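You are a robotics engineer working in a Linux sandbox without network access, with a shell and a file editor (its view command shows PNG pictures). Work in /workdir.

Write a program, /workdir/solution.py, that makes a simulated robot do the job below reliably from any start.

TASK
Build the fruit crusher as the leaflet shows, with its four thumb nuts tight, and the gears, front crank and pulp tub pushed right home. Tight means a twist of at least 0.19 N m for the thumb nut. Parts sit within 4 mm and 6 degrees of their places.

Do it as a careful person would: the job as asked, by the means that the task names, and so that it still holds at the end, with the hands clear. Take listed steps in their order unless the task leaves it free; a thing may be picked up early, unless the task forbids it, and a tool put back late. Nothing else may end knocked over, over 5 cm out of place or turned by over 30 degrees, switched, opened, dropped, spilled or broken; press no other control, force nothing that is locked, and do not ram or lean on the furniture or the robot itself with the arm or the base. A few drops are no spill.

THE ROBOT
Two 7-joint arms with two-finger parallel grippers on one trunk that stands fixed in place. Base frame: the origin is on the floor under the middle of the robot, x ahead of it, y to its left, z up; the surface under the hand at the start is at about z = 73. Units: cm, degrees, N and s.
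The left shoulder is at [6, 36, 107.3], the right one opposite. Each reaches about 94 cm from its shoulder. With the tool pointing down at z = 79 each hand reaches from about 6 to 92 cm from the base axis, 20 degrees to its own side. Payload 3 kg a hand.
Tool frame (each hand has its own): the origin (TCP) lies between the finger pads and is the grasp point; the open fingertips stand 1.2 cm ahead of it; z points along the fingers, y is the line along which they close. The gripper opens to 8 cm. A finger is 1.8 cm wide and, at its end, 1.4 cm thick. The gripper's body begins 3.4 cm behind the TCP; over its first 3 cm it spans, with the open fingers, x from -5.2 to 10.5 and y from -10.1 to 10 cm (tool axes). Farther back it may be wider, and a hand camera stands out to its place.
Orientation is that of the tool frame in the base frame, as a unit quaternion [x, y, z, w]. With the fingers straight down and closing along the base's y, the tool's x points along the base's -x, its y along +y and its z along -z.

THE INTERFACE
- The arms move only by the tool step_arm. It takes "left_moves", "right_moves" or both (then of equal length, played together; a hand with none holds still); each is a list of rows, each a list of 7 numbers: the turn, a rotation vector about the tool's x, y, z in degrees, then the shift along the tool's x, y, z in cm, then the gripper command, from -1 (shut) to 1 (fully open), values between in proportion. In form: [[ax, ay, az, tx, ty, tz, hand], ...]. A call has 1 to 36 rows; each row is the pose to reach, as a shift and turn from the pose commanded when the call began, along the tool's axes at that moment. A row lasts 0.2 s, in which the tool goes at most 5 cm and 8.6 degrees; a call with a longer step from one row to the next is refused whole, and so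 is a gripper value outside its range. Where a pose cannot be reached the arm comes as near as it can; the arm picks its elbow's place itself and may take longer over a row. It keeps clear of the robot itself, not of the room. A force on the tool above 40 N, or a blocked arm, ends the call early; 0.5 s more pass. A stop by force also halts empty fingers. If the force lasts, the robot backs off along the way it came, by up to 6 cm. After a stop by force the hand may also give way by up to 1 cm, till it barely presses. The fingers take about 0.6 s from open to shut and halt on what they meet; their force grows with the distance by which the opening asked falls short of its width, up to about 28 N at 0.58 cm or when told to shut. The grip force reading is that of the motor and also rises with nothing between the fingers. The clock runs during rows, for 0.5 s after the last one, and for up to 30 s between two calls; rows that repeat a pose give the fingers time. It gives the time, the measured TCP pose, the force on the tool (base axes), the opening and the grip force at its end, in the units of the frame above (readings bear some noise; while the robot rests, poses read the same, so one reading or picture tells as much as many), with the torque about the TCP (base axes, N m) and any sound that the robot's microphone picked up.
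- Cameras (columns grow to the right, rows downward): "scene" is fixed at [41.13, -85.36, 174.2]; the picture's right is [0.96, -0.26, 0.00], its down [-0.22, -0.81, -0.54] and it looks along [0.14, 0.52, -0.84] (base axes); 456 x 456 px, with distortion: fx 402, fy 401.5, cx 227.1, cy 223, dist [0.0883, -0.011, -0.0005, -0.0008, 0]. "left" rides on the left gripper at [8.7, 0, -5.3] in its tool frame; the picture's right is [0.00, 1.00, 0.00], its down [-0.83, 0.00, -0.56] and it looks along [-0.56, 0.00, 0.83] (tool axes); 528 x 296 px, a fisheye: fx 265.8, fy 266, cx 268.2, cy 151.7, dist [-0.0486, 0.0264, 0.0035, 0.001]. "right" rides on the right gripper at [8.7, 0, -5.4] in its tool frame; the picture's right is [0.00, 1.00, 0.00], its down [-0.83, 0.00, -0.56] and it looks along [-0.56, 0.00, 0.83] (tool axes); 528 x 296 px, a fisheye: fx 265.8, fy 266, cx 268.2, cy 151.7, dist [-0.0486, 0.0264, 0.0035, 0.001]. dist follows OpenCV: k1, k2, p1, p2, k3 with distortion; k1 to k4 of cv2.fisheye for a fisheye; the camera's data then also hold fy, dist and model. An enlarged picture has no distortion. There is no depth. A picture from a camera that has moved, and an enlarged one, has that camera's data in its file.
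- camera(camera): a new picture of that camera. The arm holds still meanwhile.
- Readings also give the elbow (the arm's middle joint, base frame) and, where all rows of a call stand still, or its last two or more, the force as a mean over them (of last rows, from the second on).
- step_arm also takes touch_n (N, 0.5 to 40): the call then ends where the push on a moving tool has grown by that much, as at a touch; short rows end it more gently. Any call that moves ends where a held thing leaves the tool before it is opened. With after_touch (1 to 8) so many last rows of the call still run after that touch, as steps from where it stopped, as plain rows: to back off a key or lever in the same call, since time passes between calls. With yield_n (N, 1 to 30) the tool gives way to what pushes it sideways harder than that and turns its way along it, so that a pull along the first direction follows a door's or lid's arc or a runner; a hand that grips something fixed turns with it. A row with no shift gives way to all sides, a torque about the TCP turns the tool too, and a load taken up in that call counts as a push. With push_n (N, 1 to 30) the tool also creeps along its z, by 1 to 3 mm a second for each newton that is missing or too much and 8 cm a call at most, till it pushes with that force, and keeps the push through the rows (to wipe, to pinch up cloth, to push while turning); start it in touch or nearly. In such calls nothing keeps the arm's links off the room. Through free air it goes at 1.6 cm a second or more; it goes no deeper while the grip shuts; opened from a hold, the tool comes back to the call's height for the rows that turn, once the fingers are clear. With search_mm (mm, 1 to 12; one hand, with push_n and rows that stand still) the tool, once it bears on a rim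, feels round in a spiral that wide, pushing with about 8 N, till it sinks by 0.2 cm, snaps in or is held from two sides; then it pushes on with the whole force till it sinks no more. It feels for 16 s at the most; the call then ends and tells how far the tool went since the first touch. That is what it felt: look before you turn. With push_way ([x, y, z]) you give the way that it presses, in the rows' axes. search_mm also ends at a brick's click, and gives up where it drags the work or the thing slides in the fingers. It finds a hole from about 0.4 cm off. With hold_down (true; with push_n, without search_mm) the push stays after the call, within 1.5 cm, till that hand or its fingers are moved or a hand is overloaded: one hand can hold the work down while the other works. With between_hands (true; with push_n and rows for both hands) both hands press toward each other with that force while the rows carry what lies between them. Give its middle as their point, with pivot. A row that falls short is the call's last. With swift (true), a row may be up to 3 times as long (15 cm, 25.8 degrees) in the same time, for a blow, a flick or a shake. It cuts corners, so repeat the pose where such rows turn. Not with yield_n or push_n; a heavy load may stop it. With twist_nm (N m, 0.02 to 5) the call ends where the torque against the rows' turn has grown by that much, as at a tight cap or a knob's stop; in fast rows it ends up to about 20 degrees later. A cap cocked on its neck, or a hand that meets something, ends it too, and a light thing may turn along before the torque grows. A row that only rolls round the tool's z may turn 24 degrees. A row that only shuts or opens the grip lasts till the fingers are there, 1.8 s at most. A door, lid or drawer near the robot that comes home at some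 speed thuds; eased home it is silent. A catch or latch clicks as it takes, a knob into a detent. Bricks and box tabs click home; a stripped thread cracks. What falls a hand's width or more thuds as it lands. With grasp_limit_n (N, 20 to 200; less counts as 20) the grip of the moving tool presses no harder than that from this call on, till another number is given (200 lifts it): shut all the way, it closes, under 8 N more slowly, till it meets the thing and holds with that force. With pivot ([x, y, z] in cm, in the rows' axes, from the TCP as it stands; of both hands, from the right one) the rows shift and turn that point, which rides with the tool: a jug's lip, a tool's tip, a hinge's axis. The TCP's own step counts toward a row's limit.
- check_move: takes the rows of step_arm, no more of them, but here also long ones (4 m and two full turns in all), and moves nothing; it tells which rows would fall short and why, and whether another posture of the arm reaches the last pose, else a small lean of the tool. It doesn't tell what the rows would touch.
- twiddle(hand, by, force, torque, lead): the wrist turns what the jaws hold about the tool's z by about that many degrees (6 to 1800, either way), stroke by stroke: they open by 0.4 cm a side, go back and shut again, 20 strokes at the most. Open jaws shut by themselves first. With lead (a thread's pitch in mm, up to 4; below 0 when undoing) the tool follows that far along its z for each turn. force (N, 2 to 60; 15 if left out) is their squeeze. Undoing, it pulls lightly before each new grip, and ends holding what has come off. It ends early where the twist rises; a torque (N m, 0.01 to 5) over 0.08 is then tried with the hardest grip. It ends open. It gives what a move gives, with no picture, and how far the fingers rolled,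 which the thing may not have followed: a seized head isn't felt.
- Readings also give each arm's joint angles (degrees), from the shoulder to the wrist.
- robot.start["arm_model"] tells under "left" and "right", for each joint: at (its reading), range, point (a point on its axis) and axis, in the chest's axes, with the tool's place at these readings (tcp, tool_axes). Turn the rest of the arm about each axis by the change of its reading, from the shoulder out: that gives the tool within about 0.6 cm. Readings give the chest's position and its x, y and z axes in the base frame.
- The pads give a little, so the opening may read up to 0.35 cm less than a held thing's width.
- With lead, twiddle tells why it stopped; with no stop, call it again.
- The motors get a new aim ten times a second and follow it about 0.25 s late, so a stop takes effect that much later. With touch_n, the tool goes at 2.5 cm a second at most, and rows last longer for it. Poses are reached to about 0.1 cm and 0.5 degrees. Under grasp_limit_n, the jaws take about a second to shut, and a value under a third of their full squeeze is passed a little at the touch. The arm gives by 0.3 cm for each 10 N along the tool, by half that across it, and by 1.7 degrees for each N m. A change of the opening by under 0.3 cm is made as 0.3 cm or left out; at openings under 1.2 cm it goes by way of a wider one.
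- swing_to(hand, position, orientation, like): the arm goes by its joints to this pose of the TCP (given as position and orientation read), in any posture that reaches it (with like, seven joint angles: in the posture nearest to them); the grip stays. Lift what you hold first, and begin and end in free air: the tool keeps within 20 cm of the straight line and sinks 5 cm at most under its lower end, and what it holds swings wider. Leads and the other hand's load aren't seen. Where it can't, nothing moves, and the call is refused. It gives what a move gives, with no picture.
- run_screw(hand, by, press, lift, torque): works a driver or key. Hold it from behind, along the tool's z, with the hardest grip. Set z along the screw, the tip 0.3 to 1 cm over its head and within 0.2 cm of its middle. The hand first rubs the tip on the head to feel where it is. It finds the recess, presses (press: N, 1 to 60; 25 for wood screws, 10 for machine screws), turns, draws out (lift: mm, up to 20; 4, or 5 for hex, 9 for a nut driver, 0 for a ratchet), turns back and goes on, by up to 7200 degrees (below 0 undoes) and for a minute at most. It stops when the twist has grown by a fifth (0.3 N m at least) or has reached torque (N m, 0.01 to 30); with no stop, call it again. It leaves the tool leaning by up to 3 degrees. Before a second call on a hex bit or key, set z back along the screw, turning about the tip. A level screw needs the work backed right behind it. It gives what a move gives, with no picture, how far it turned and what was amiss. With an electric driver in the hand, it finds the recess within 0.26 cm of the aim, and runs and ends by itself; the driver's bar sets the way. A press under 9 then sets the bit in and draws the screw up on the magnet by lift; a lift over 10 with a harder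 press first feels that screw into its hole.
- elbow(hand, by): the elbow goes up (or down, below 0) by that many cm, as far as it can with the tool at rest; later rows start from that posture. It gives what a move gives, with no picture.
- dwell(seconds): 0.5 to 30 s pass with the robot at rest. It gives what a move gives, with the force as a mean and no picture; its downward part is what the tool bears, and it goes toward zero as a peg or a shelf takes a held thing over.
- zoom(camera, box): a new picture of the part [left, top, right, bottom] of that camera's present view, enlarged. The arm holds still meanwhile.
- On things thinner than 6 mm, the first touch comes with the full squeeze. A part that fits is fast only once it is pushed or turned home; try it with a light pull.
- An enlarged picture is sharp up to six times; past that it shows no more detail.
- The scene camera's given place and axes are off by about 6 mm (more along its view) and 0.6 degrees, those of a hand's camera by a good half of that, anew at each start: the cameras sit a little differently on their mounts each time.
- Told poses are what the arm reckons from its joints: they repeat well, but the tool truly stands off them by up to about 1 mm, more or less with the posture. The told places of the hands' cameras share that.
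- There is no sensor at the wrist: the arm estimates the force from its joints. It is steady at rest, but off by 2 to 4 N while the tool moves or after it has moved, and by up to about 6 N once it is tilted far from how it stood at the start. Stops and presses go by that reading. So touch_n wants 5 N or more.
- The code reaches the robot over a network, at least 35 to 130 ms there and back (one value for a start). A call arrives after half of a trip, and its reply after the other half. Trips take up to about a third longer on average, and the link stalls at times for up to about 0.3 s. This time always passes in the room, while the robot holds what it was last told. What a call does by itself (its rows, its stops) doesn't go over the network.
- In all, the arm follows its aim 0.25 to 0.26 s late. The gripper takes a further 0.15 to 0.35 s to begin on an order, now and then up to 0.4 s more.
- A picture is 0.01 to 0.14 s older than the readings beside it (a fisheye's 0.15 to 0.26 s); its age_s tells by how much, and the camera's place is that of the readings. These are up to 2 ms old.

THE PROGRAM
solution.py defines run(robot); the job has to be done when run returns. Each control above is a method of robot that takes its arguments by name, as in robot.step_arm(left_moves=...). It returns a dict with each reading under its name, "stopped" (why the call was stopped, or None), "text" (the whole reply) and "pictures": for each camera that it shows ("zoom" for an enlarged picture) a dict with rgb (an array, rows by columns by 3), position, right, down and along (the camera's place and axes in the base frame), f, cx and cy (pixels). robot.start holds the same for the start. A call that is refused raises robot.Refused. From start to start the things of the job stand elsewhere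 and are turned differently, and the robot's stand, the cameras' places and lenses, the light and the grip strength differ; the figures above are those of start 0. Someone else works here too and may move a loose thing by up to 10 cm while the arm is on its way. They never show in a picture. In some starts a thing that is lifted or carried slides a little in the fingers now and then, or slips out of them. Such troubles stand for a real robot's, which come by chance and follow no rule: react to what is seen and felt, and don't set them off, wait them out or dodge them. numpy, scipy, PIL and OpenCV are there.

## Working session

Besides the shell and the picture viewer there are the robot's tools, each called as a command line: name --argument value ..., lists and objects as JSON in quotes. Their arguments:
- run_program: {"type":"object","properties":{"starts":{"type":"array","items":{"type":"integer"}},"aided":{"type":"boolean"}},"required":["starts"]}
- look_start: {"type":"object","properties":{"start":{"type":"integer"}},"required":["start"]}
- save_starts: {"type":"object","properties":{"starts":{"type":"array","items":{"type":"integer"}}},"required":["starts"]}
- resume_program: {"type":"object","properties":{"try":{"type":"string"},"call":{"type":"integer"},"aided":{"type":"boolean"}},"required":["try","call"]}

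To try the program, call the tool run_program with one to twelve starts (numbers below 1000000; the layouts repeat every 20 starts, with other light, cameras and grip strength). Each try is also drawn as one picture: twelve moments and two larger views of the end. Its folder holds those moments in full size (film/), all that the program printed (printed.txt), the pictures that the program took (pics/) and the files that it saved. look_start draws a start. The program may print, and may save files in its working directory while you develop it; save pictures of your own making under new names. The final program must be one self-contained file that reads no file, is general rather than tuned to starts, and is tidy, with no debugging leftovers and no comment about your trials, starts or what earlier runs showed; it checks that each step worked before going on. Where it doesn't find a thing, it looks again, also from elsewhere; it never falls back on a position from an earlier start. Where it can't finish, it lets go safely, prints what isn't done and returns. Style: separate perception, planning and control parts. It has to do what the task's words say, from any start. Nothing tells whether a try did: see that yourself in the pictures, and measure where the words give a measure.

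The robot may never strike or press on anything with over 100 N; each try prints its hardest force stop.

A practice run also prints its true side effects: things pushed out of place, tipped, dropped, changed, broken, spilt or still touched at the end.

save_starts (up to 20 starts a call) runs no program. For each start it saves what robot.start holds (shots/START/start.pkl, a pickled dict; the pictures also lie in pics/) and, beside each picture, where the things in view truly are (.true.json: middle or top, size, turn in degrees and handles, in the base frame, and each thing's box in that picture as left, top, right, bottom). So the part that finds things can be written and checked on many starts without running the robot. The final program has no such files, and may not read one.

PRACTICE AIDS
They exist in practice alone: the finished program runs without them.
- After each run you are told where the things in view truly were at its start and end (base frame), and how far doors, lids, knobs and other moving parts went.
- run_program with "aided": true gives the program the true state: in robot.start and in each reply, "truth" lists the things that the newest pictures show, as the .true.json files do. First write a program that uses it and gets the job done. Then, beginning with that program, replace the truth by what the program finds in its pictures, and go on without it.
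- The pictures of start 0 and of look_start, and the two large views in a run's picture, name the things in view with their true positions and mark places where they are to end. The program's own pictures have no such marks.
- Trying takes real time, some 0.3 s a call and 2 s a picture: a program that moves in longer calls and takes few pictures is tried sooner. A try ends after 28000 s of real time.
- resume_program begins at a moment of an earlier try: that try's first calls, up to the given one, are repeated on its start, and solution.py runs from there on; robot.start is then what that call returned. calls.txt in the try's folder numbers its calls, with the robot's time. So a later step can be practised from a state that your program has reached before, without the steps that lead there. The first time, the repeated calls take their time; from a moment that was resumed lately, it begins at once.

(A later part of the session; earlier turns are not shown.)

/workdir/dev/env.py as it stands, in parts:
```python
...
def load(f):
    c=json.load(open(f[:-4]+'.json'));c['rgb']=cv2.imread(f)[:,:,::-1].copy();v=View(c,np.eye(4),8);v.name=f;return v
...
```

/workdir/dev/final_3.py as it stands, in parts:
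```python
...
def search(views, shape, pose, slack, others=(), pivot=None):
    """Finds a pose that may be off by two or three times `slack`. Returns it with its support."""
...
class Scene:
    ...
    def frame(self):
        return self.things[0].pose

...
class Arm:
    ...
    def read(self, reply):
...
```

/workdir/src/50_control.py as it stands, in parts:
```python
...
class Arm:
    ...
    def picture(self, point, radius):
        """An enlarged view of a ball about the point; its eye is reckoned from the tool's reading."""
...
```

View /workdir/view/a.png

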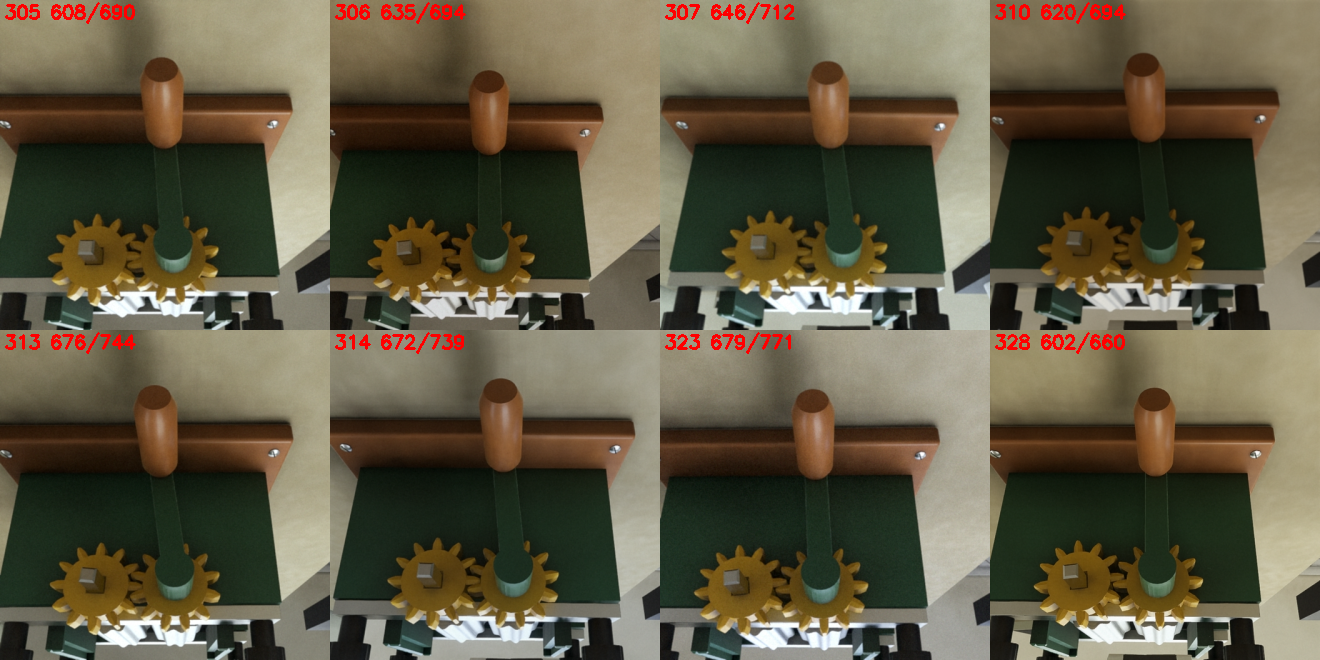

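run_program --starts '[315,316,317,318,319,320,321,322]'

```text
start 315: the program ran to its end; ended at 804 s after 359 calls; force stops 0; side effects: none; picture: runs/063_start315/film.png
truly, at the start (base frame, cm): bearing block middle [53.4, 28.0, 74.3], turned -130.0 degrees; bearing block middle [48.9, 13.8, 74.3], turned -127.0 degrees; bearing block middle [48.0, -5.5, 74.3], turned 23.0 degrees; bearing block middle [40.0, 25.6, 74.3], turned 113.0 degrees; fluted roller middle [58.6, -51.8, 76.6], turned -13.0 degrees; gear middle [47.2, -55.2, 77.1], turned -20.0 degrees; keeper bar middle [39.1, -19.8, 73.5], turned 9.0 degrees; fluted roller middle [66.7, -53.8, 76.6], turned 167.0 degrees; gear middle [45.3, -60.3, 77.1], turned -20.0 degrees; keeper bar middle [57.0, -32.9, 73.5], turned -82.0 degrees; crank middle [45.0, -43.0, 74.1], turned -3.0 degrees; hopper middle [69.8, 20.7, 76.9], turned -154.0 degrees; pulp tub middle [65.0, -0.2, 75.5], turned -63.0 degrees; thumb nut middle [52.8, 21.6, 74.6], turned -87.0 degrees; thumb nut middle [51.4, 2.1, 74.6], turned -70.0 degrees; thumb nut middle [39.7, 9.1, 74.6], turned -29.0 degrees
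truly, at the end (base frame, cm): bearing block middle [62.6, -14.5, 84.2], turned -90.0 degrees; bearing block middle [57.4, -14.4, 84.2], turned -89.0 degrees; bearing block middle [60.3, -20.7, 75.9], turned 72.0 degrees; bearing block middle [62.6, -25.6, 84.2], turned 90.0 degrees; fluted roller middle [58.6, -51.8, 76.6], turned -13.0 degrees; gear middle [47.2, -55.2, 77.1], turned -20.0 degrees; keeper bar middle [39.1, -19.8, 73.5], turned 9.0 degrees; fluted roller middle [66.7, -53.8, 76.6], turned 167.0 degrees; gear middle [45.3, -60.3, 77.1], turned -20.0 degrees; keeper bar middle [57.0, -32.9, 73.5], turned -82.0 degrees; crank middle [45.0, -43.0, 74.1], turned -3.0 degrees; hopper middle [69.8, 20.7, 76.9], turned -154.0 degrees; pulp tub middle [65.9, 0.6, 75.5], turned -61.0 degrees; thumb nut middle [52.8, 21.6, 74.6], turned -87.0 degrees; thumb nut middle [51.4, 2.1, 74.6], turned -70.0 degrees; thumb nut middle [39.7, 9.1, 74.6], turned -29.0 degrees
rear left bearing block: the jaws missed the block
front left bearing block: the part slipped out of the fingers
rear right bearing block: the part slipped out of the fingers
front right bearing block: no block can be brought to its place
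front right bearing block: no block can be brought to its place
front right bearing block: no block can be brought to its place
front right bearing block: no block can be brought to its place
front right bearing block: no block can be brought to its place
front right bearing block: no block can be brought to its place
Not done: front right bearing block, rear roller, front roller, left keeper bar, right keeper bar, rear left thumb nut, front left thumb nut, rear right thumb nut, front right thumb nut, rear gear, front gear, crank, crank straight down, hopper, pulp tub

start 316: the program ran to its end; ended at 2563 s after 952 calls; force stops 0; side effects: none; picture: runs/063_start316/film.png
truly, at the start (base frame, cm): bearing block middle [52.4, 36.2, 74.3], turned -61.0 degrees; bearing block middle [44.0, 10.6, 74.3], turned 78.0 degrees; bearing block middle [83.3, 11.5, 74.3], turned -74.0 degrees; bearing block middle [74.8, 4.7, 74.3], turned 177.0 degrees; fluted roller middle [57.5, -31.6, 76.6], turned -4.0 degrees; gear middle [42.0, -42.2, 77.1], turned 36.0 degrees; keeper bar middle [38.8, -0.2, 73.5], turned 5.0 degrees; fluted roller middle [65.8, -32.2, 76.6], turned 176.0 degrees; gear middle [45.1, -46.5, 77.1], turned 36.0 degrees; keeper bar middle [43.8, -7.4, 73.5], turned -2.0 degrees; crank middle [46.6, -25.5, 74.1], turned 15.0 degrees; hopper middle [69.8, 39.5, 76.9], turned -19.0 degrees; pulp tub middle [61.7, 18.3, 75.5], turned -89.0 degrees; thumb nut middle [37.6, 33.6, 74.6], turned 17.0 degrees; thumb nut middle [48.7, 22.2, 74.6], turned -55.0 degrees; thumb nut middle [53.1, 8.7, 74.6], turned -105.0 degrees
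truly, at the end (base frame, cm): bearing block middle [57.4, -10.6, 84.2], turned -90.0 degrees; bearing block middle [62.6, -10.6, 84.2], turned 90.0 degrees; bearing block middle [62.6, 0.6, 84.2], turned -90.0 degrees; bearing block middle [57.4, 0.6, 84.2], turned 90.0 degrees; fluted roller middle [62.5, -6.6, 84.5], turned 0.0 degrees; gear middle [62.6, -12.6, 84.5], turned 0.0 degrees; keeper bar middle [60.1, 0.6, 86.0], turned 90.0 degrees; fluted roller middle [57.4, -6.6, 84.5], turned 180.0 degrees; keeper bar middle [60.1, -10.6, 86.0], turned 90.0 degrees; crank middle [57.5, -17.2, 81.0], turned 2.0 degrees; hopper middle [60.0, -5.0, 91.4], turned -90.0 degrees; pulp tub middle [58.4, -5.1, 77.1], turned -90.0 degrees; thumb nut middle [68.5, 0.6, 88.1], turned 9.0 degrees; thumb nut middle [68.5, -10.6, 88.1], turned -51.0 degrees; thumb nut middle [51.5, 0.6, 88.1], turned -128.0 degrees; thumb nut middle [51.5, -10.6, 88.1], turned -110.0 degrees
rear left bearing block: the part slipped out of the fingers
rear left bearing block: the part slipped out of the fingers
rear left bearing block: the part slipped out of the fingers
front left bearing block: the jaws missed the block
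front right bearing block: the part slipped out of the fingers
crank: the part slipped out of the fingers
crank: the crank is not where it was
The fruit crusher is built.

start 317: the program ran to its end; ended at 2029 s after 701 calls; force stops 0; side effects: none; picture: runs/063_start317/film.png
truly, at the start (base frame, cm): bearing block middle [65.4, 14.9, 74.3], turned 103.0 degrees; bearing block middle [76.0, 13.7, 74.3], turned -37.0 degrees; bearing block middle [61.7, -14.3, 74.3], turned -71.0 degrees; bearing block middle [69.5, 26.8, 74.3], turned -63.0 degrees; fluted roller middle [76.5, -47.6, 76.6], turned 13.0 degrees; gear middle [62.4, -51.9, 77.1], turned -7.0 degrees; keeper bar middle [79.8, -29.5, 73.5], turned -90.0 degrees; fluted roller middle [84.6, -45.7, 76.6], turned -167.0 degrees; gear middle [61.8, -57.3, 77.1], turned -7.0 degrees; keeper bar middle [55.5, -12.0, 73.5], turned 10.0 degrees; crank middle [62.4, -38.3, 74.1], turned -37.0 degrees; hopper middle [90.2, 21.8, 76.9], turned -61.0 degrees; pulp tub middle [71.0, 3.2, 75.5], turned -103.0 degrees; thumb nut middle [59.7, 22.6, 74.6], turned -92.0 degrees; thumb nut middle [55.2, 17.3, 74.6], turned -89.0 degrees; thumb nut middle [68.3, 21.1, 74.6], turned -120.0 degrees
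truly, at the end (base frame, cm): bearing block middle [77.6, -9.4, 84.2], turned 90.0 degrees; bearing block middle [77.6, -20.6, 84.2], turned -90.0 degrees; bearing block middle [72.4, -20.6, 84.2], turned -90.0 degrees; bearing block middle [72.4, -9.4, 84.2], turned -90.0 degrees; fluted roller middle [77.5, -16.6, 84.5], turned 0.0 degrees; gear middle [77.5, -22.6, 84.5], turned 0.0 degrees; keeper bar middle [74.9, -20.6, 86.0], turned -90.0 degrees; fluted roller middle [72.4, -16.6, 84.5], turned 180.0 degrees; gear middle [72.4, -22.6, 84.5], turned 180.0 degrees; keeper bar middle [75.0, -9.4, 86.0], turned -90.0 degrees; crank middle [72.5, -27.2, 81.0], turned 1.0 degrees; hopper middle [75.0, -15.0, 91.4], turned -90.0 degrees; pulp tub middle [73.4, -15.1, 77.1], turned -90.0 degrees; thumb nut middle [83.5, -9.4, 88.1], turned -91.0 degrees; thumb nut middle [83.5, -20.6, 88.1], turned -97.0 degrees; thumb nut middle [66.5, -9.4, 88.1], turned -135.0 degrees
front right bearing block: the block is not where it was
front roller: the roller doesn't sit in the hand as it should
The fruit crusher is built.

start 318: the program ran to its end; ended at 2171 s after 745 calls; force stops 0; side effects: none; picture: runs/063_start318/film.png
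truly, at the start (base frame, cm): bearing block middle [28.3, 25.8, 74.3], turned 114.0 degrees; bearing block middle [23.3, 20.0, 74.3], turned -57.0 degrees; bearing block middle [41.3, 20.3, 74.3], turned -174.0 degrees; bearing block middle [60.1, -13.1, 74.3], turned -67.0 degrees; fluted roller middle [45.0, -51.4, 76.6], turned -18.0 degrees; gear middle [25.7, -59.2, 77.1], turned 1.0 degrees; keeper bar middle [24.3, -22.6, 73.5], turned 5.0 degrees; fluted roller middle [52.9, -54.0, 76.6], turned 162.0 degrees; gear middle [25.8, -64.6, 77.1], turned 1.0 degrees; keeper bar middle [29.8, -26.3, 73.5], turned -1.0 degrees; crank middle [31.4, -46.4, 74.1], turned -13.0 degrees; hopper middle [54.5, 18.8, 76.9], turned -13.0 degrees; pulp tub middle [48.9, -3.0, 75.5], turned -72.0 degrees; thumb nut middle [34.4, 13.0, 74.6], turned -64.0 degrees; thumb nut middle [25.8, 9.5, 74.6], turned -88.0 degrees; thumb nut middle [32.7, -9.2, 74.6], turned -85.0 degrees
truly, at the end (base frame, cm): bearing block middle [47.6, -19.4, 84.2], turned 90.0 degrees; bearing block middle [42.4, -19.4, 84.2], turned -90.0 degrees; bearing block middle [42.4, -30.6, 84.2], turned -90.0 degrees; bearing block middle [47.6, -30.6, 84.2], turned -90.0 degrees; fluted roller middle [47.6, -26.6, 84.5], turned 0.0 degrees; gear middle [47.6, -32.6, 84.5], turned 0.0 degrees; keeper bar middle [45.0, -19.4, 86.0], turned 90.0 degrees; fluted roller middle [42.4, -26.6, 84.5], turned 180.0 degrees; gear middle [42.4, -32.6, 84.5], turned 180.0 degrees; keeper bar middle [45.0, -30.6, 86.0], turned -90.0 degrees; crank middle [42.4, -37.2, 81.0], turned -91.0 degrees; hopper middle [45.0, -25.0, 91.4], turned -90.0 degrees; pulp tub middle [43.4, -24.8, 77.1], turned -90.0 degrees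; thumb nut middle [53.5, -19.4, 88.1], turned -81.0 degrees; thumb nut middle [36.5, -19.4, 88.1], turned -109.0 degrees; thumb nut middle [53.5, -30.6, 88.1], turned -88.0 degrees
rear right thumb nut: the jaws missed the nut
The fruit crusher is built.

start 319: the program ran to its end; ended at 1352 s after 700 calls; force stops 0; side effects: gr thumb nut on the floor; picture: runs/063_start319/film.png
truly, at the start (base frame, cm): bearing block middle [46.8, 20.7, 74.3], turned 124.0 degrees; bearing block middle [62.9, 1.8, 74.3], turned 132.0 degrees; bearing block middle [53.4, -11.6, 74.3], turned 165.0 degrees; bearing block middle [65.0, 8.2, 74.3], turned -127.0 degrees; fluted roller middle [64.9, -58.7, 76.6], turned -11.0 degrees; gear middle [47.2, -58.2, 77.1], turned -10.0 degrees; keeper bar middle [43.7, -27.0, 73.5], turned -6.0 degrees; fluted roller middle [73.1, -60.3, 76.6], turned 169.0 degrees; gear middle [46.2, -63.5, 77.1], turned -10.0 degrees; keeper bar middle [48.8, -19.8, 73.5], turned 3.0 degrees; crank middle [46.4, -43.7, 74.1], turned 15.0 degrees; hopper middle [81.6, 12.1, 76.9], turned -102.0 degrees; pulp tub middle [73.1, -8.8, 75.5], turned -102.0 degrees; thumb nut middle [54.4, 12.7, 74.6], turned -78.0 degrees; thumb nut middle [47.9, 13.8, 74.6], turned -81.0 degrees; thumb nut middle [54.7, 4.4, 74.6], turned -73.0 degrees
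truly, at the end (base frame, cm): bearing block middle [48.3, 17.8, 74.2], turned -89.0 degrees; bearing block middle [62.4, -19.4, 84.2], turned 90.0 degrees; bearing block middle [67.6, -30.7, 84.2], turned 90.0 degrees; bearing block middle [67.6, -19.5, 84.2], turned -90.0 degrees; fluted roller middle [64.9, -58.7, 76.6], turned -11.0 degrees; gear middle [47.2, -58.2, 77.1], turned -10.0 degrees; keeper bar middle [43.7, -27.0, 73.5], turned -6.0 degrees; fluted roller middle [73.1, -60.3, 76.6], turned 169.0 degrees; gear middle [46.2, -63.5, 77.1], turned -10.0 degrees; keeper bar middle [48.8, -19.8, 73.5], turned 3.0 degrees; crank middle [46.4, -43.7, 74.1], turned 15.0 degrees; hopper middle [81.6, 12.1, 76.9], turned -102.0 degrees; pulp tub middle [73.1, -8.8, 75.5], turned -102.0 degrees; thumb nut middle [54.4, 12.7, 74.6], turned -78.0 degrees; thumb nut middle [30.3, 16.9, 1.2], turned -156.0 degrees; thumb nut middle [54.7, 4.4, 74.6], turned -73.0 degrees
rear left bearing block: the part slipped out of the fingers
front right bearing block: the part slipped out of the fingers
front right bearing block: no nut can be found
front right bearing block: no nut can be found
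Not done: front right bearing block, rear roller, front roller, left keeper bar, right keeper bar, rear left thumb nut, front left thumb nut, rear right thumb nut, front right thumb nut, rear gear, front gear, crank, crank straight down, hopper, pulp tub

start 320: the program ran to its end; ended at 1860 s after 643 calls; force stops 0; side effects: none; picture: runs/063_start320/film.png
truly, at the start (base frame, cm): bearing block middle [42.2, 27.6, 74.3], turned 67.0 degrees; bearing block middle [51.3, 22.9, 74.3], turned -176.0 degrees; bearing block middle [47.3, -6.3, 74.3], turned 145.0 degrees; bearing block middle [74.0, -0.1, 74.3], turned 179.0 degrees; fluted roller middle [58.4, -55.6, 76.6], turned -1.0 degrees; gear middle [45.8, -59.0, 77.1], turned 3.0 degrees; keeper bar middle [35.3, 8.6, 73.5], turned -177.0 degrees; fluted roller middle [66.8, -55.7, 76.6], turned 179.0 degrees; gear middle [46.1, -64.4, 77.1], turned 3.0 degrees; keeper bar middle [42.0, -20.6, 73.5], turned -21.0 degrees; crank middle [46.1, -41.5, 74.1], turned 20.0 degrees; hopper middle [75.1, 26.7, 76.9], turned 54.0 degrees; pulp tub middle [61.3, -0.1, 75.5], turned -124.0 degrees; thumb nut middle [40.5, 19.7, 74.6], turned -157.0 degrees; thumb nut middle [46.3, 17.7, 74.6], turned -70.0 degrees; thumb nut middle [42.2, 7.2, 74.6], turned -112.0 degrees
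truly, at the end (base frame, cm): bearing block middle [62.6, -14.4, 84.2], turned 90.0 degrees; bearing block middle [57.4, -14.4, 84.2], turned -90.0 degrees; bearing block middle [62.6, -25.6, 84.2], turned -90.0 degrees; bearing block middle [57.4, -25.6, 84.2], turned -90.0 degrees; fluted roller middle [57.4, -21.6, 84.5], turned 180.0 degrees; gear middle [62.6, -27.6, 84.5], turned 0.0 degrees; keeper bar middle [60.0, -14.4, 86.0], turned -90.0 degrees; fluted roller middle [62.6, -21.6, 84.5], turned 0.0 degrees; gear middle [57.4, -27.6, 84.5], turned 180.0 degrees; keeper bar middle [60.0, -25.5, 86.0], turned 90.0 degrees; crank middle [57.3, -32.2, 81.0], turned 175.0 degrees; hopper middle [60.0, -20.1, 91.4], turned 90.0 degrees; pulp tub middle [58.4, -20.0, 77.1], turned -90.0 degrees; thumb nut middle [68.5, -14.4, 88.1], turned -167.0 degrees; thumb nut middle [51.5, -14.4, 88.1], turned -85.0 degrees; thumb nut middle [68.5, -25.6, 88.1], turned -123.0 degrees
The fruit crusher is built.

start 321: the program ran to its end; ended at 1893 s after 609 calls; force stops 0; side effects: none; picture: runs/063_start321/film.png
truly, at the start (base frame, cm): bearing block middle [48.2, 6.5, 74.3], turned -52.0 degrees; bearing block middle [57.3, 5.5, 74.3], turned -2.0 degrees; bearing block middle [40.0, -7.6, 74.3], turned 64.0 degrees; bearing block middle [51.2, 17.3, 74.3], turned 144.0 degrees; fluted roller middle [60.7, -46.7, 76.6], turned -10.0 degrees; gear middle [46.7, -55.8, 77.1], turned -15.0 degrees; keeper bar middle [45.1, -28.9, 73.5], turned 107.0 degrees; fluted roller middle [68.9, -48.2, 76.6], turned 170.0 degrees; gear middle [45.3, -61.0, 77.1], turned -15.0 degrees; keeper bar middle [37.8, -43.9, 73.5], turned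 178.0 degrees; crank middle [49.7, -46.1, 74.1], turned 8.0 degrees; hopper middle [68.3, 26.1, 76.9], turned -127.0 degrees; pulp tub middle [72.2, 4.6, 75.5], turned -98.0 degrees; thumb nut middle [48.6, 25.8, 74.6], turned 144.0 degrees; thumb nut middle [54.7, 26.5, 74.6], turned -101.0 degrees; thumb nut middle [42.5, 14.6, 74.6], turned 112.0 degrees
truly, at the end (base frame, cm): bearing block middle [57.4, -9.4, 84.2], turned -90.0 degrees; bearing block middle [62.6, -20.6, 84.2], turned -90.0 degrees; bearing block middle [57.4, -20.6, 84.2], turned 90.0 degrees; bearing block middle [62.5, -9.4, 84.2], turned 90.0 degrees; fluted roller middle [62.5, -16.6, 84.5], turned 0.0 degrees; gear middle [62.5, -22.6, 84.5], turned 0.0 degrees; keeper bar middle [60.1, -9.5, 86.0], turned 90.0 degrees; fluted roller middle [57.3, -16.6, 84.5], turned 180.0 degrees; gear middle [57.3, -22.6, 84.5], turned 180.0 degrees; keeper bar middle [60.1, -20.7, 86.0], turned 90.0 degrees; crank middle [57.5, -27.2, 81.0], turned 1.0 degrees; hopper middle [60.0, -15.1, 91.4], turned -90.0 degrees; pulp tub middle [58.4, -15.1, 77.1], turned -90.0 degrees; thumb nut middle [68.5, -9.4, 88.1], turned 118.0 degrees; thumb nut middle [51.5, -9.4, 88.1], turned -116.0 degrees; thumb nut middle [68.5, -20.6, 88.1], turned 104.0 degrees
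The fruit crusher is built.

start 322: the program ran to its end; ended at 2081 s after 704 calls; force stops 1, the hardest at 51 N; side effects: none; picture: runs/063_start322/film.png
truly, at the start (base frame, cm): bearing block middle [36.8, 22.3, 74.3], turned 168.0 degrees; bearing block middle [33.6, 31.0, 74.3], turned 153.0 degrees; bearing block middle [32.6, 14.0, 74.3], turned 113.0 degrees; bearing block middle [46.3, 2.4, 74.3], turned 129.0 degrees; fluted roller middle [44.3, -34.2, 76.6], turned -10.0 degrees; gear middle [42.1, -51.2, 77.1], turned -10.0 degrees; keeper bar middle [24.5, -9.2, 73.5], turned -175.0 degrees; fluted roller middle [52.6, -35.6, 76.6], turned 170.0 degrees; gear middle [41.2, -56.5, 77.1], turned -10.0 degrees; keeper bar middle [29.7, -10.2, 73.5], turned -7.0 degrees; crank middle [31.6, -39.3, 74.1], turned 15.0 degrees; hopper middle [49.3, 38.4, 76.9], turned -178.0 degrees; pulp tub middle [54.6, 11.4, 75.5], turned -91.0 degrees; thumb nut middle [25.3, 28.9, 74.6], turned 177.0 degrees; thumb nut middle [26.2, 22.3, 74.6], turned 86.0 degrees; thumb nut middle [35.9, 5.8, 74.6], turned -10.0 degrees
truly, at the end (base frame, cm): bearing block middle [42.4, -4.4, 84.2], turned 90.0 degrees; bearing block middle [47.6, -4.4, 84.2], turned 90.0 degrees; bearing block middle [47.6, -15.6, 84.2], turned 90.0 degrees; bearing block middle [42.4, -15.6, 84.2], turned 90.0 degrees; fluted roller middle [42.4, -11.6, 84.5], turned 180.0 degrees; gear middle [47.6, -17.6, 84.5], turned 0.0 degrees; keeper bar middle [45.0, -4.4, 86.0], turned -90.0 degrees; fluted roller middle [47.6, -11.6, 84.5], turned 0.0 degrees; gear middle [42.4, -17.6, 84.5], turned 180.0 degrees; keeper bar middle [44.9, -15.6, 86.0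], turned -90.0 degrees; crank middle [42.4, -22.2, 81.0], turned 4.0 degrees; hopper middle [45.0, -10.1, 91.4], turned 90.0 degrees; pulp tub middle [43.4, -10.1, 77.1], turned -90.0 degrees; thumb nut middle [36.5, -15.6, 88.1], turned 162.0 degrees; thumb nut middle [53.5, -4.4, 88.1], turned 18.0 degrees; thumb nut middle [36.5, -4.4, 88.1], turned -86.0 degrees
left keeper bar: the part slipped out of the fingers
The fruit crusher is built.
```

```bash
cd /workdir
for r in 047 048 049 050 051 053 054 058 061 062 063; do for f in runs/${r}_*/printed.txt; do s=$(grep "slipped" $f | sed -E 's/: the part.*//; s/bearing //; s/rear /r/; s/front /f/; s/left /l /; s/right /r /' | tr '\n' ','); [ -n "$s" ] && echo -n "${f:14:3}: $s | "; done; done; echo; ls -d runs/0{47,48,49,50,51,53,54,58,61,62,63}_* | wc -l
cat > dev/calls.py <<'E'
"""calls.py RUN A B : calls of a tidy run with the camera place of each picture."""
import sys,glob,json
run=glob.glob(f'/workdir/runs/{sys.argv[1]}*')[0]; a,b=map(int,sys.argv[2:4])
F=sorted(glob.glob(run+'/pics/*_zoom.png'),key=lambda f:int(f.split('/')[-1].split('_')[0])); k=0; out=[]
for l in open(run+'/calls.txt'):
    w=l.split(); n=int(w[0]); t=f'{n}:{w[1]}{w[3][0] if w[3]!="step_arm" else ""}'
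    if w[3]=='zoom':
        c=json.load(open(F[k][:-4]+'.json')); t+=f"<{F[k].split('/')[-1].split('_')[0]} {[round(v) for v in c['position']]} f{c['f']:.0f}>"; k+=1
    if a<=n<=b and w[3]!='dwell' or a<=n<=b and 0: out.append(t)
print(' '.join(out))
E
python3 dev/calls.py 063_start315 55 260
```

```text
249: rl block, | 251: fgear, | 252: rgear, | 255: r keeper bar, | 251: fgear, | 252: rr thumb nut, | 262: fr block, | 264: hopper, | 265: l keeper bar,crank, | 268: crank, | 277: fl block,rl thumb nut, | 281: fgear, | 284: fr block,crank, | 270: rl block,fl block,crank, | 285: rl block,fr block,rl thumb nut,pulp tub, | 286: r keeper bar,fgear,crank, | 287: fl block,fl block,fl block,rr block,r keeper bar, | 289: fr block,fr thumb nut, | 290: fl block,r keeper bar,rl thumb nut, | 294: rr block,crank,crank, | 297: fr block,fr block,r keeper bar,crank, | 298: fr block,crank,hopper, | 302: fl block,l keeper bar, | 304: fl block,fr block,rgear,fgear, | 308: fr block, | 311: fr thumb nut, | 323: rr block,rgear,hopper, | 315: fl block,rr block, | 316: rl block,rl block,rl block,fr block,crank, | 319: rl block,fr block, | 322: l keeper bar, | 
84
55:81.2e 57:82.3z<070 [68, -22, 114] f556> 58:83.5 60:84.6z<073 [68, -22, 114] f439> 61:86.2 63:87.3z<077 [68, -22, 114] f740> 64:88.8 65:93.5 66:96.7 68:97.8z<083 [59, 9, 116] f472> 69:100.0 71:101.1z<087 [62, 28, 118] f470> 72:102.9 74:104.0z<090 [49, 27, 120] f472> 75:106.0 77:107.1z<094 [47, 8, 120] f471> 78:109.1 80:110.3z<097 [44, -9, 120] f472> 81:139.8 83:140.9z<101 [47, 34, 88] f1089> 84:142.6 85:145.2 86:146.4 87:147.7 88:149.9 90:151.0z<109 [47, 34, 88] f1079> 92:154.8 93:157.1 95:158.2z<115 [50, 29, 120] f471> 96:163.4 98:164.5z<118 [52, 34, 100] f1156> 99:167.3 101:168.4z<122 [45, 23, 97] f1151> 102:172.6 104:173.7z<125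 [46, 45, 97] f1151> 105:184.0 107:185.1z<129 [45, 39, 88] f1081> 108:186.6 109:189.2 110:190.5 111:191.3 112:193.2 114:194.3z<137 [45, 39, 86] f738> 115:197.9 116:201.1 117:203.3 119:204.4z<142 [54, -14, 95] f652> 120:206.1 122:207.2z<146 [54, -14, 94] f586> 123:208.7 124:211.1 125:213.4 126:214.4 127:216.6 129:217.7z<154 [54, -14, 98] f779> 130:222.0 131:225.8 132:227.0e 133:231.4 134:235.5 136:236.6z<162 [32, 22, 88] f1088> 137:238.1 138:240.9 139:242.1 140:242.8 141:244.8 143:245.9z<170 [32, 22, 85] f742> 144:250.6 146:253.3 147:255.5 149:256.7z<176 [54, -16, 120] f471> 150:265.8 152:266.9z<180 [63, -8, 100] f1151> 153:268.9 154:270.0e 156:271.1z<184 [62, -16, 99] f1152> 157:275.3 159:276.4z<187 [53, -1, 97] f1150> 160:290.0 161:293.3 162:294.5e 164:295.6z<193 [56, 8, 88] f1090> 165:297.3 166:300.1 167:301.2 168:302.0 169:303.9 171:305.1z<200 [56, 8, 85] f742> 172:309.0 173:311.2 175:312.3z<205 [66, -15, 95] f649> 176:314.1 178:315.2z<208 [66, -15, 94] f582> 179:316.8 180:319.1 181:321.5 182:322.6 183:324.8 185:325.9z<216 [66, -14, 98] f776> 186:330.7 187:335.1 189:336.2z<220 [45, 2, 88] f1084> 190:337.7 191:340.4 192:341.6 193:342.3 194:344.3 196:345.4z<228 [45, 2, 86] f742> 197:349.5 199:352.0 200:354.2 202:355.3z<234 [58, -23, 120] f471> 203:363.6 205:364.7z<238 [60, -21, 103] f1154> 206:367.5 208:368.6z<241 [57, -33, 100] f1150> 209:372.8 211:373.9z<244 [51, -12, 100] f1151> 212:391.8 213:392.8e 214:396.8 215:400.3 216:404.7 217:406.3 218:414.1 219:415.1 220:417.2 221:419.8 223:420.9z<258 [43, -2, 120] f471> 224:429.5 226:430.6z<261 [45, -4, 100] f1151> 227:433.4 229:434.5z<264 [33, -8, 97] f1152> 230:438.7 232:439.9z<268 [49, 8, 97] f1147> 233:450.6 234:451.7e 236:452.8z<272 [52, 6, 85] f1085> 237:454.3 238:457.1 239:458.7 240:459.5 241:461.4 243:462.6z<280 [51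, 4, 83] f740> 244:467.2 245:467.9 246:474.5 247:475.6 248:477.8 249:481.8 251:482.9z<288 [43, 23, 120] f472> 252:487.3 254:488.4z<292 [46, 22, 100] f1151> 255:491.2 257:492.3z<295 [36, 14, 97] f1152> 258:496.6 260:497.7z<298 [44, 35, 97] f1152>
```

View /workdir/runs/063_start319/film.png

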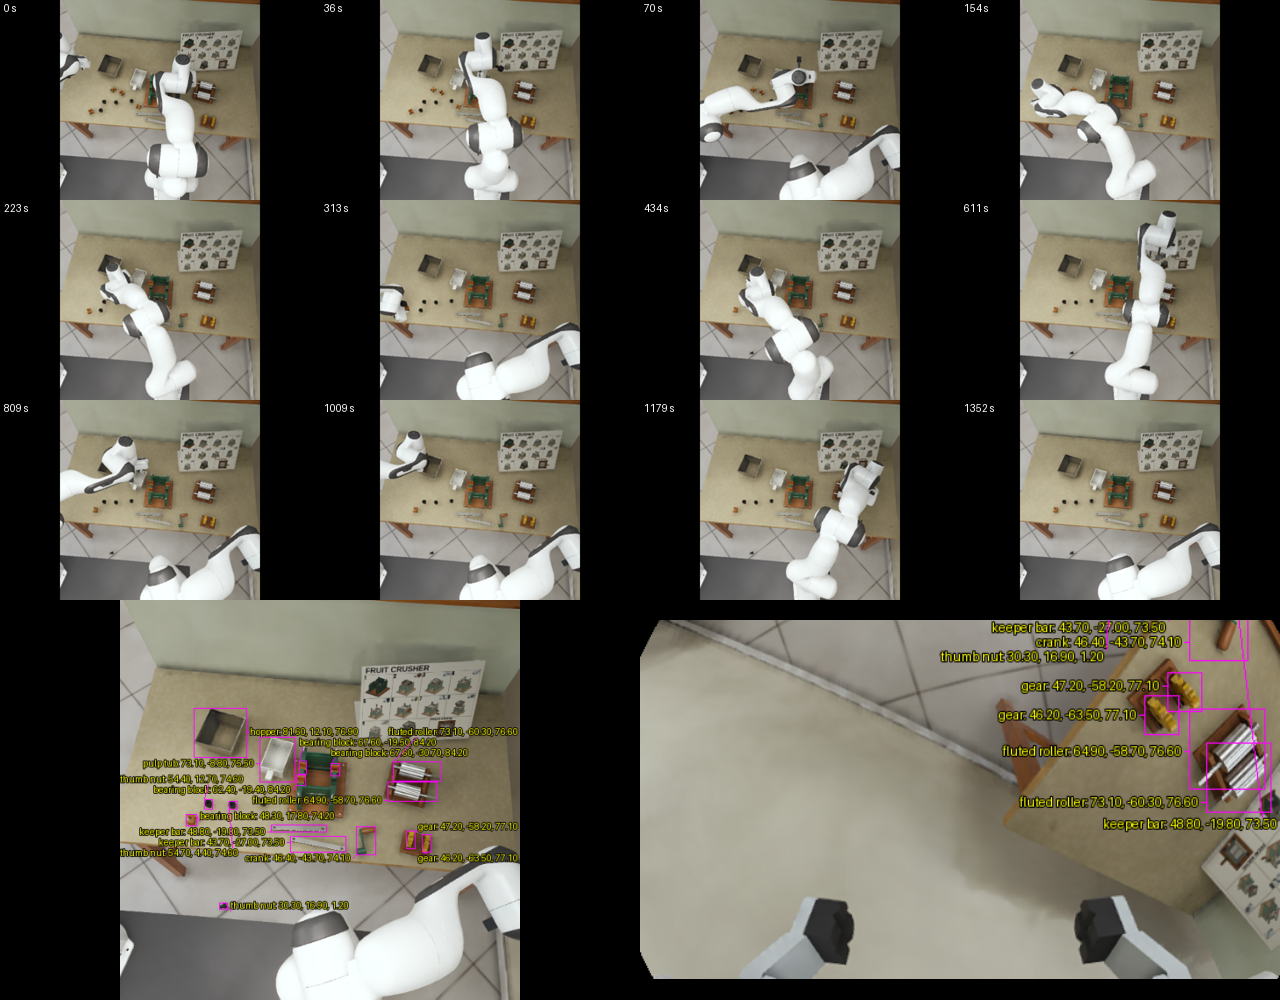

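```bash
cd /workdir; cat > dev/slips2.py <<'E'
"""For tidy runs: where the hand stopped at each slip and where the part was found, relative to the frame."""
import sys,glob,json,re,numpy as np
FR=[(60,-20),(60,-15),(45,-10),(60,-10),(60,-15),(55,-15),(65,-15),(50,-10),(55,-5),(55,-5),(55,-5),(60,-5),(45,-5),(60,-25),(55,-10),(60,-20),(60,-5),(75,-15),(45,-25),(65,-25)]
for run in sorted(sum((glob.glob(f'/workdir/runs/{p}*') for p in sys.argv[1:]),[])):
    T=[l for l in open(run+'/printed.txt').read().split('\n') if ': ' in l and not l.startswith('Not')]
    if not any('slipped' in t for t in T): continue
    fr=np.array(FR[int(run.split('start')[1])%20])
    F=sorted(glob.glob(run+'/pics/*_zoom.json'),key=lambda f:int(f.split('/')[-1].split('_')[0])); C=[];k=0
    for l in open(run+'/calls.txt'):
        w=l.split(); c=None
        if w[3]=='zoom': c=json.load(open(F[k])); k+=1
        C.append((float(w[1]),w[3],c))
    rec=[i for i in range(len(C)-1) if C[i][1]=='dwell' and C[i+1][1]!='zoom']
    def aim(c,z): p,a=np.array(c['position']),np.array(c['along']); return (p+a*(z-p[2])/a[2])[:2]-fr
    for t,i in zip(T,rec):
        if 'slipped' not in t or not re.search('block|nut|gear',t): continue
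        j=max(j for j in range(i) if C[j][2]); pics=[c for _,_,c in C[i:] if c]
        near=next((c for c in pics[1:] if c['f']>1000 and c['position'][2]<90),None)
        def tcp(c): return (np.array(c['position'])+np.array(c['along'])*(c['position'][2]-74.5)/-c['along'][2])[:2]-fr
        a,b=aim(pics[0],73),tcp(near) if near else np.full(2,np.nan)
        print(run[-3:],re.sub('bearing |thumb ','',t.split(':')[0])[:17].ljust(17),f'f{C[j][2]["f"]:.0f}+{i-1-j}',f'{C[i-1][0]-C[i-2][0]:.1f}s from',tcp(C[j][2]).round().astype(int),'stop',a.round().astype(int),'next',b.round())
E
python3 dev/slips2.py 054 058 061 062 063; diff dev/final_2.py dev/final_3.py | grep -nE "jaws|grasp_limit|0\.22" | head
```

```text
285 rear left block   f1080+5 1.7s from [-8 38] stop [-8 38] next [-12.  22.]
285 front right block f744+1 1.9s from [-6 31] stop [-4 29] next [-3. 32.]
285 rear left nut     f862+1 3.5s from [-16  36] stop [ 4 16] next [-10.  30.]
286 front gear        f662+1 4.3s from [-10 -44] stop [ 7 -1] next [nan nan]
287 front left block  f1083+5 1.6s from [-4 39] stop [-4 38] next [-2. 38.]
287 front left block  f740+1 2.4s from [-3 38] stop [ 0 25] next [18. 17.]
287 front left block  f741+1 2.0s from [17 19] stop [17 17] next [-16.   7.]
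287 rear right block  f742+1 2.2s from [-4 28] stop [-9 38] next [17. 17.]
289 front right block f1081+5 1.8s from [-21  -7] stop [-21  -8] next [-16. -10.]
289 front right nut   f865+1 1.7s from [-8 17] stop [-7 15] next [-8. 15.]
290 front left block  f1082+5 1.6s from [-11  36] stop [-11  37] next [-10.  37.]
290 rear left nut     f842+2 2.2s from [-23  42] stop [ 5 14] next [-15.  34.]
294 rear right block  f1082+5 1.5s from [-5 20] stop [-6 20] next [-6. 20.]
297 front right block f1082+5 2.1s from [-14  32] stop [-14  32] next [-8. 35.]
297 front right block f744+1 1.9s from [-6 37] stop [-7 33] next [-14.  29.]
298 front right block f738+2 1.4s from [-6 45] stop [-7 46] next [-9. 36.]
302 front left block  f734+1 2.0s from [-8 31] stop [-5 26] next [-11.  18.]
304 front left block  f738+1 1.3s from [-6 21] stop [-5 20] next [-4. 20.]
304 front right block f743+1 2.9s from [-13  27] stop [-4 11] next [-11.  13.]
304 rear gear         f664+1 4.2s from [-11 -37] stop [ 7 -1] next [-19.  23.]
304 front gear        f625+1 1.9s from [-14  20] stop [ 7 -1] next [-19.  23.]
308 front right block f1078+5 1.6s from [-24   7] stop [-24   6] next [nan nan]
311 front right nut   f854+1 1.5s from [-21   9] stop [-20   8] next [-21.  10.]
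323 rear right block  f1094+5 1.5s from [17 28] stop [18 28] next [17. 28.]
323 rear gear         f997+5 1.2s from [-14 -34] stop [ 7 -1] next [nan nan]
315 front left block  f742+1 4.7s from [-21  45] stop [-2  6] next [-12.  34.]
315 rear right block  f742+1 4.1s from [-13  15] stop [ 1 -2] next [-15.  14.]
316 rear left block   f740+1 4.1s from [-9 40] stop [3 7] next [-15.  15.]
316 rear left block   f1084+5 1.6s from [-15  15] stop [-16  16] next [22. 16.]
316 rear left block   f1100+5 1.6s from [23 16] stop [23 17] next [22. 16.]
316 front right block f746+1 1.7s from [-4 15] stop [-7 13] next [-15.  18.]
319 rear left block   f732+1 1.4s from [-19  45] stop [-15  43] next [ 1. 33.]
319 front right block f732+1 1.9s from [-15  45] stop [-11  40] next [nan nan]
```

```bash
cd /workdir; python3 dev/calls.py 063_start322 225 345; sed -n 1,129p src/40_kin.py
```

```text
225:402.2z<260 [48, -12, 112] f492> 226:404.1 228:405.3z<263 [48, -12, 110] f461> 229:409.9 230:416.6 231:419.0 232:422.4 233:423.6 234:425.8 236:427.1z<272 [46, -31, 94] f463> 237:429.7 238:430.6e 240:431.8z<277 [42, -49, 90] f493> 241:433.6 242:436.2 243:437.4 244:442.1 245:446.4 247:447.6z<284 [45, -33, 104] f301> 248:451.2 249:453.6 250:455.4e 252:456.6z<290 [42, -9, 112] f472> 253:458.5 255:459.7z<293 [42, -9, 110] f447> 256:464.4 257:471.0 258:473.2 259:476.8 260:478.3 261:480.6 263:481.8z<302 [41, -27, 98] f428> 264:487.3 265:489.4e 266:493.4 267:497.2 268:498.5e 270:499.7z<309 [24, -1, 87] f379> 271:501.5 272:504.1 273:505.5 274:507.1 276:509.6 277:511.8 278:514.2 280:515.5z<320 [23, -6, 120] f471> 281:518.4 283:519.7z<323 [23, -9, 103] f576> 284:522.5 286:523.7z<326 [10, -7, 99] f574> 287:528.0 289:529.2z<329 [32, 2, 99] f576> 290:535.0 292:536.2z<333 [23, 0, 87] f377> 293:537.8 294:540.4 295:541.6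 296:543.6 298:544.8z<339 [23, 0, 85] f242> 299:548.3 300:551.5 301:552.6 303:553.8z<344 [36, -4, 97] f272> 304:555.7 306:556.9z<347 [36, -4, 96] f262> 307:558.2 309:559.4z<350 [36, -4, 96] f262> 310:561.1 311:563.5 312:565.4 313:566.9 314:569.1 316:570.3z<358 [36, -4, 100] f343> 317:574.3 318:577.5 319:580.5 320:581.7 321:584.0 323:585.4z<365 [16, -8, 84] f341> 324:589.7 326:590.9z<368 [27, -1, 87] f377> 327:592.4 328:595.1 329:596.5 330:598.5 332:599.7z<375 [27, -1, 85] f242> 333:603.4 334:606.6 335:607.6 337:608.9z<380 [53, -16, 97] f273> 338:610.7 340:612.0z<383 [54, -16, 96] f262> 341:613.6 342:616.0 343:617.9 344:619.4 345:621.6


# ======================================================================================
# Planning
# ======================================================================================

FOREARM_RADIUS, SHOULDER_BERTH = 5.5, 13


class Kinematics:
    """One arm's joints, for telling beforehand which poses it reaches with room to spare."""

    def __init__(self, model, chest):
        self.at = np.array(model["at"], float)
        self.low, self.high = np.array(model["range"], float).T
        self.points = apply(chest, model["point"])
        self.axes = unit(np.array(model["axis"]) @ chest[:3, :3].T)
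        tool = shift(*model["tcp"])
        tool[:3, :3] = Rotation.from_matrix(np.array(model["tool_axes"]).T).as_matrix()
        self.tool = chest @ tool
        self.shoulder = self.points[0]

    def forward(self, joints):
        """Tool poses, and each joint's point and axis, for rows of joint angles."""
        chain = np.tile(np.eye(4), (len(joints), 1, 1))
        points, axes = [], []
        for point, axis, angles in zip(self.points, self.axes, np.radians(joints - self.at).T):
            points.append(chain[:, :3, :3] @ point + chain[:, :3, 3])
            axes.append(chain[:, :3, :3] @ axis)
            link = np.tile(np.eye(4), (len(joints), 1, 1))
            link[:, :3, :3] = Rotation.from_rotvec(np.outer(angles, axis)).as_matrix()
            link[:, :3, 3] = point - link[:, :3, :3] @ point
            chain = chain @ link
        return chain @ self.tool, np.stack(points, 1), np.stack(axes, 1)

    def forearm(self, joints):
        """For rows of joint angles, the middles of balls of FOREARM_RADIUS that cover the forearm."""
        _, points, axes = self.forward(joints)
        back = unit(points[:, 3] - points[:, 5])
        return np.stack([points[:, 5] + along * back + aside * axes[:, 5]
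                         for along in (0, 7, 14, 21) for aside in (-5, 0, 5)], axis=1)

    def shoulder_room(self, joints):
        """For rows of joint angles, the room left to the other arm, from its shoulder up."""
        def distance(points):
            offsets = np.minimum(points - self.shoulder * [1, -1, 1], [np.inf, np.inf, 0])
            return np.linalg.norm(offsets, axis=2).min(axis=1)

        corners = np.vstack([PALM.corners, WRIST.corners])
        hand = distance(np.array([apply(pose, corners) for pose in self.forward(joints)[0]]))
        return np.minimum(hand, distance(self.forearm(joints)) - FOREARM_RADIUS) - SHOULDER_BERTH

    def bearing(self, point):
        return heading(np.asarray(point)[:2] - self.shoulder[:2])

    def _descend(self, joints, targets, ease, low, high):
        """Moves the joints toward the targets within limits. Tells which have arrived."""
        for _ in range(22):
            poses, points, axes = self.forward(joints)
            spin = Rotation.from_matrix(targets[:, :3, :3] @ poses[:, :3, :3].transpose(0, 2, 1))
            error = np.c_[(targets[:, :3, 3] - poses[:, :3, 3]) / 30, spin.as_rotvec()][..., None]
            levers = np.cross(axes, poses[:, None, :3, 3] - points) / 30
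            jacobian = np.concatenate([levers, axes], axis=2)
            free = ease * np.where((joints > low) & (joints < high), 1, 0.05)
            jacobian = jacobian * free[..., None]
            damping = 0.001 + 0.02 * np.abs(error).max(axis=1, keepdims=True)
            normal = jacobian.transpose(0, 2, 1) @ jacobian + damping * np.eye(6)
            step = np.degrees(jacobian @ np.linalg.solve(normal, error))[..., 0] * free
            step *= np.minimum(1, 20 / (np.abs(step).max(axis=1, keepdims=True) + 1e-9))
            joints = np.clip(joints + step, low, high)
        return joints, np.abs(error).max(axis=(1, 2)) < 0.006

    def _room(self, joints):
        room = np.minimum(joints - self.low, self.high - joints)
        room[:, 2] = 40 - np.abs(joints[:, 2]) / 2
        room[:, 3] = np.minimum(3 * room[:, 3], joints[:, 3] - 33)
        room[:, 4] -= 50
        room[:, 6] -= 15
        return room.min(axis=1)

    def solve(self, targets):
        """Joint angles for each pose, and their room in degrees (below 0: not reached).

        The elbow stays up, unless swinging it aside spares the wrist its limits.
        """
        targets = np.array(targets)
        joints = np.tile([0, 10, 0, 115, 0, 60, 0.0], (len(targets), 1))
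        wrists = targets[:, :3, 3] - 20 * targets[:, :3, 2]
        joints[:, 0] = self.axes[0, 2] * heading((wrists - self.shoulder).T)
        poses, _, axes = self.forward(joints)
        rest = Rotation.from_matrix(targets[:, :3, :3] @ poses[:, :3, :3].transpose(0, 2, 1))
        joints[:, 6] = np.einsum("ij,ij->i", rest.as_rotvec(degrees=True), axes[:, 6])
        spin_freely = np.eye(7)[6] * 360
        joints, arrived = self._descend(joints, targets, np.array([1, 1, 0.1, 1, 1, 1, 1]),
                                        self.low - spin_freely, self.high + spin_freely)
        middle = (self.low[6] + self.high[6]) / 2
        joints[:, 6] = middle + wrap(joints[:, 6] - middle)
        room = np.where(arrived, self._room(joints), -99)
        cramped = np.flatnonzero(arrived & (room < 6) & (joints[:, 3] > 90))
        if len(cramped):
            margin = np.array([10, 10, 0, 3, 70, 10, 25])
            swung, arrived = self._descend(joints[cramped], targets[cramped], np.ones(7),
                                           self.low + margin, self.high - margin)
            better = arrived & (self._room(swung) > 6)
            joints[cramped[better]], room[cramped[better]] = swung[better], 6
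        return joints, room


def bounds(shape, pose):
    corners = apply(pose, shape.corners)
    return corners.min(axis=0), corners.max(axis=0)


class Obstacles:
    """The table and what stands on it, as (shape, pose) pairs."""

    def __init__(self, level, bodies):
        self.level = level
        self.bodies = [(shape, pose, *bounds(shape, pose), apply(pose, shape.points))
                       for shape, pose in bodies]

    def forearm_room(self, forearms):
        """For each row of balls that cover a forearm, its distance from the obstacles."""
        balls = forearms.reshape(-1, 3)
        least = np.full(len(balls), FOREARM_RADIUS + 10)
        for shape, pose, low, high, _ in self.bodies:
            to_bounds = np.linalg.norm(balls - np.clip(balls, low, high), axis=1)
            near = to_bounds < least
            if near.any():
```

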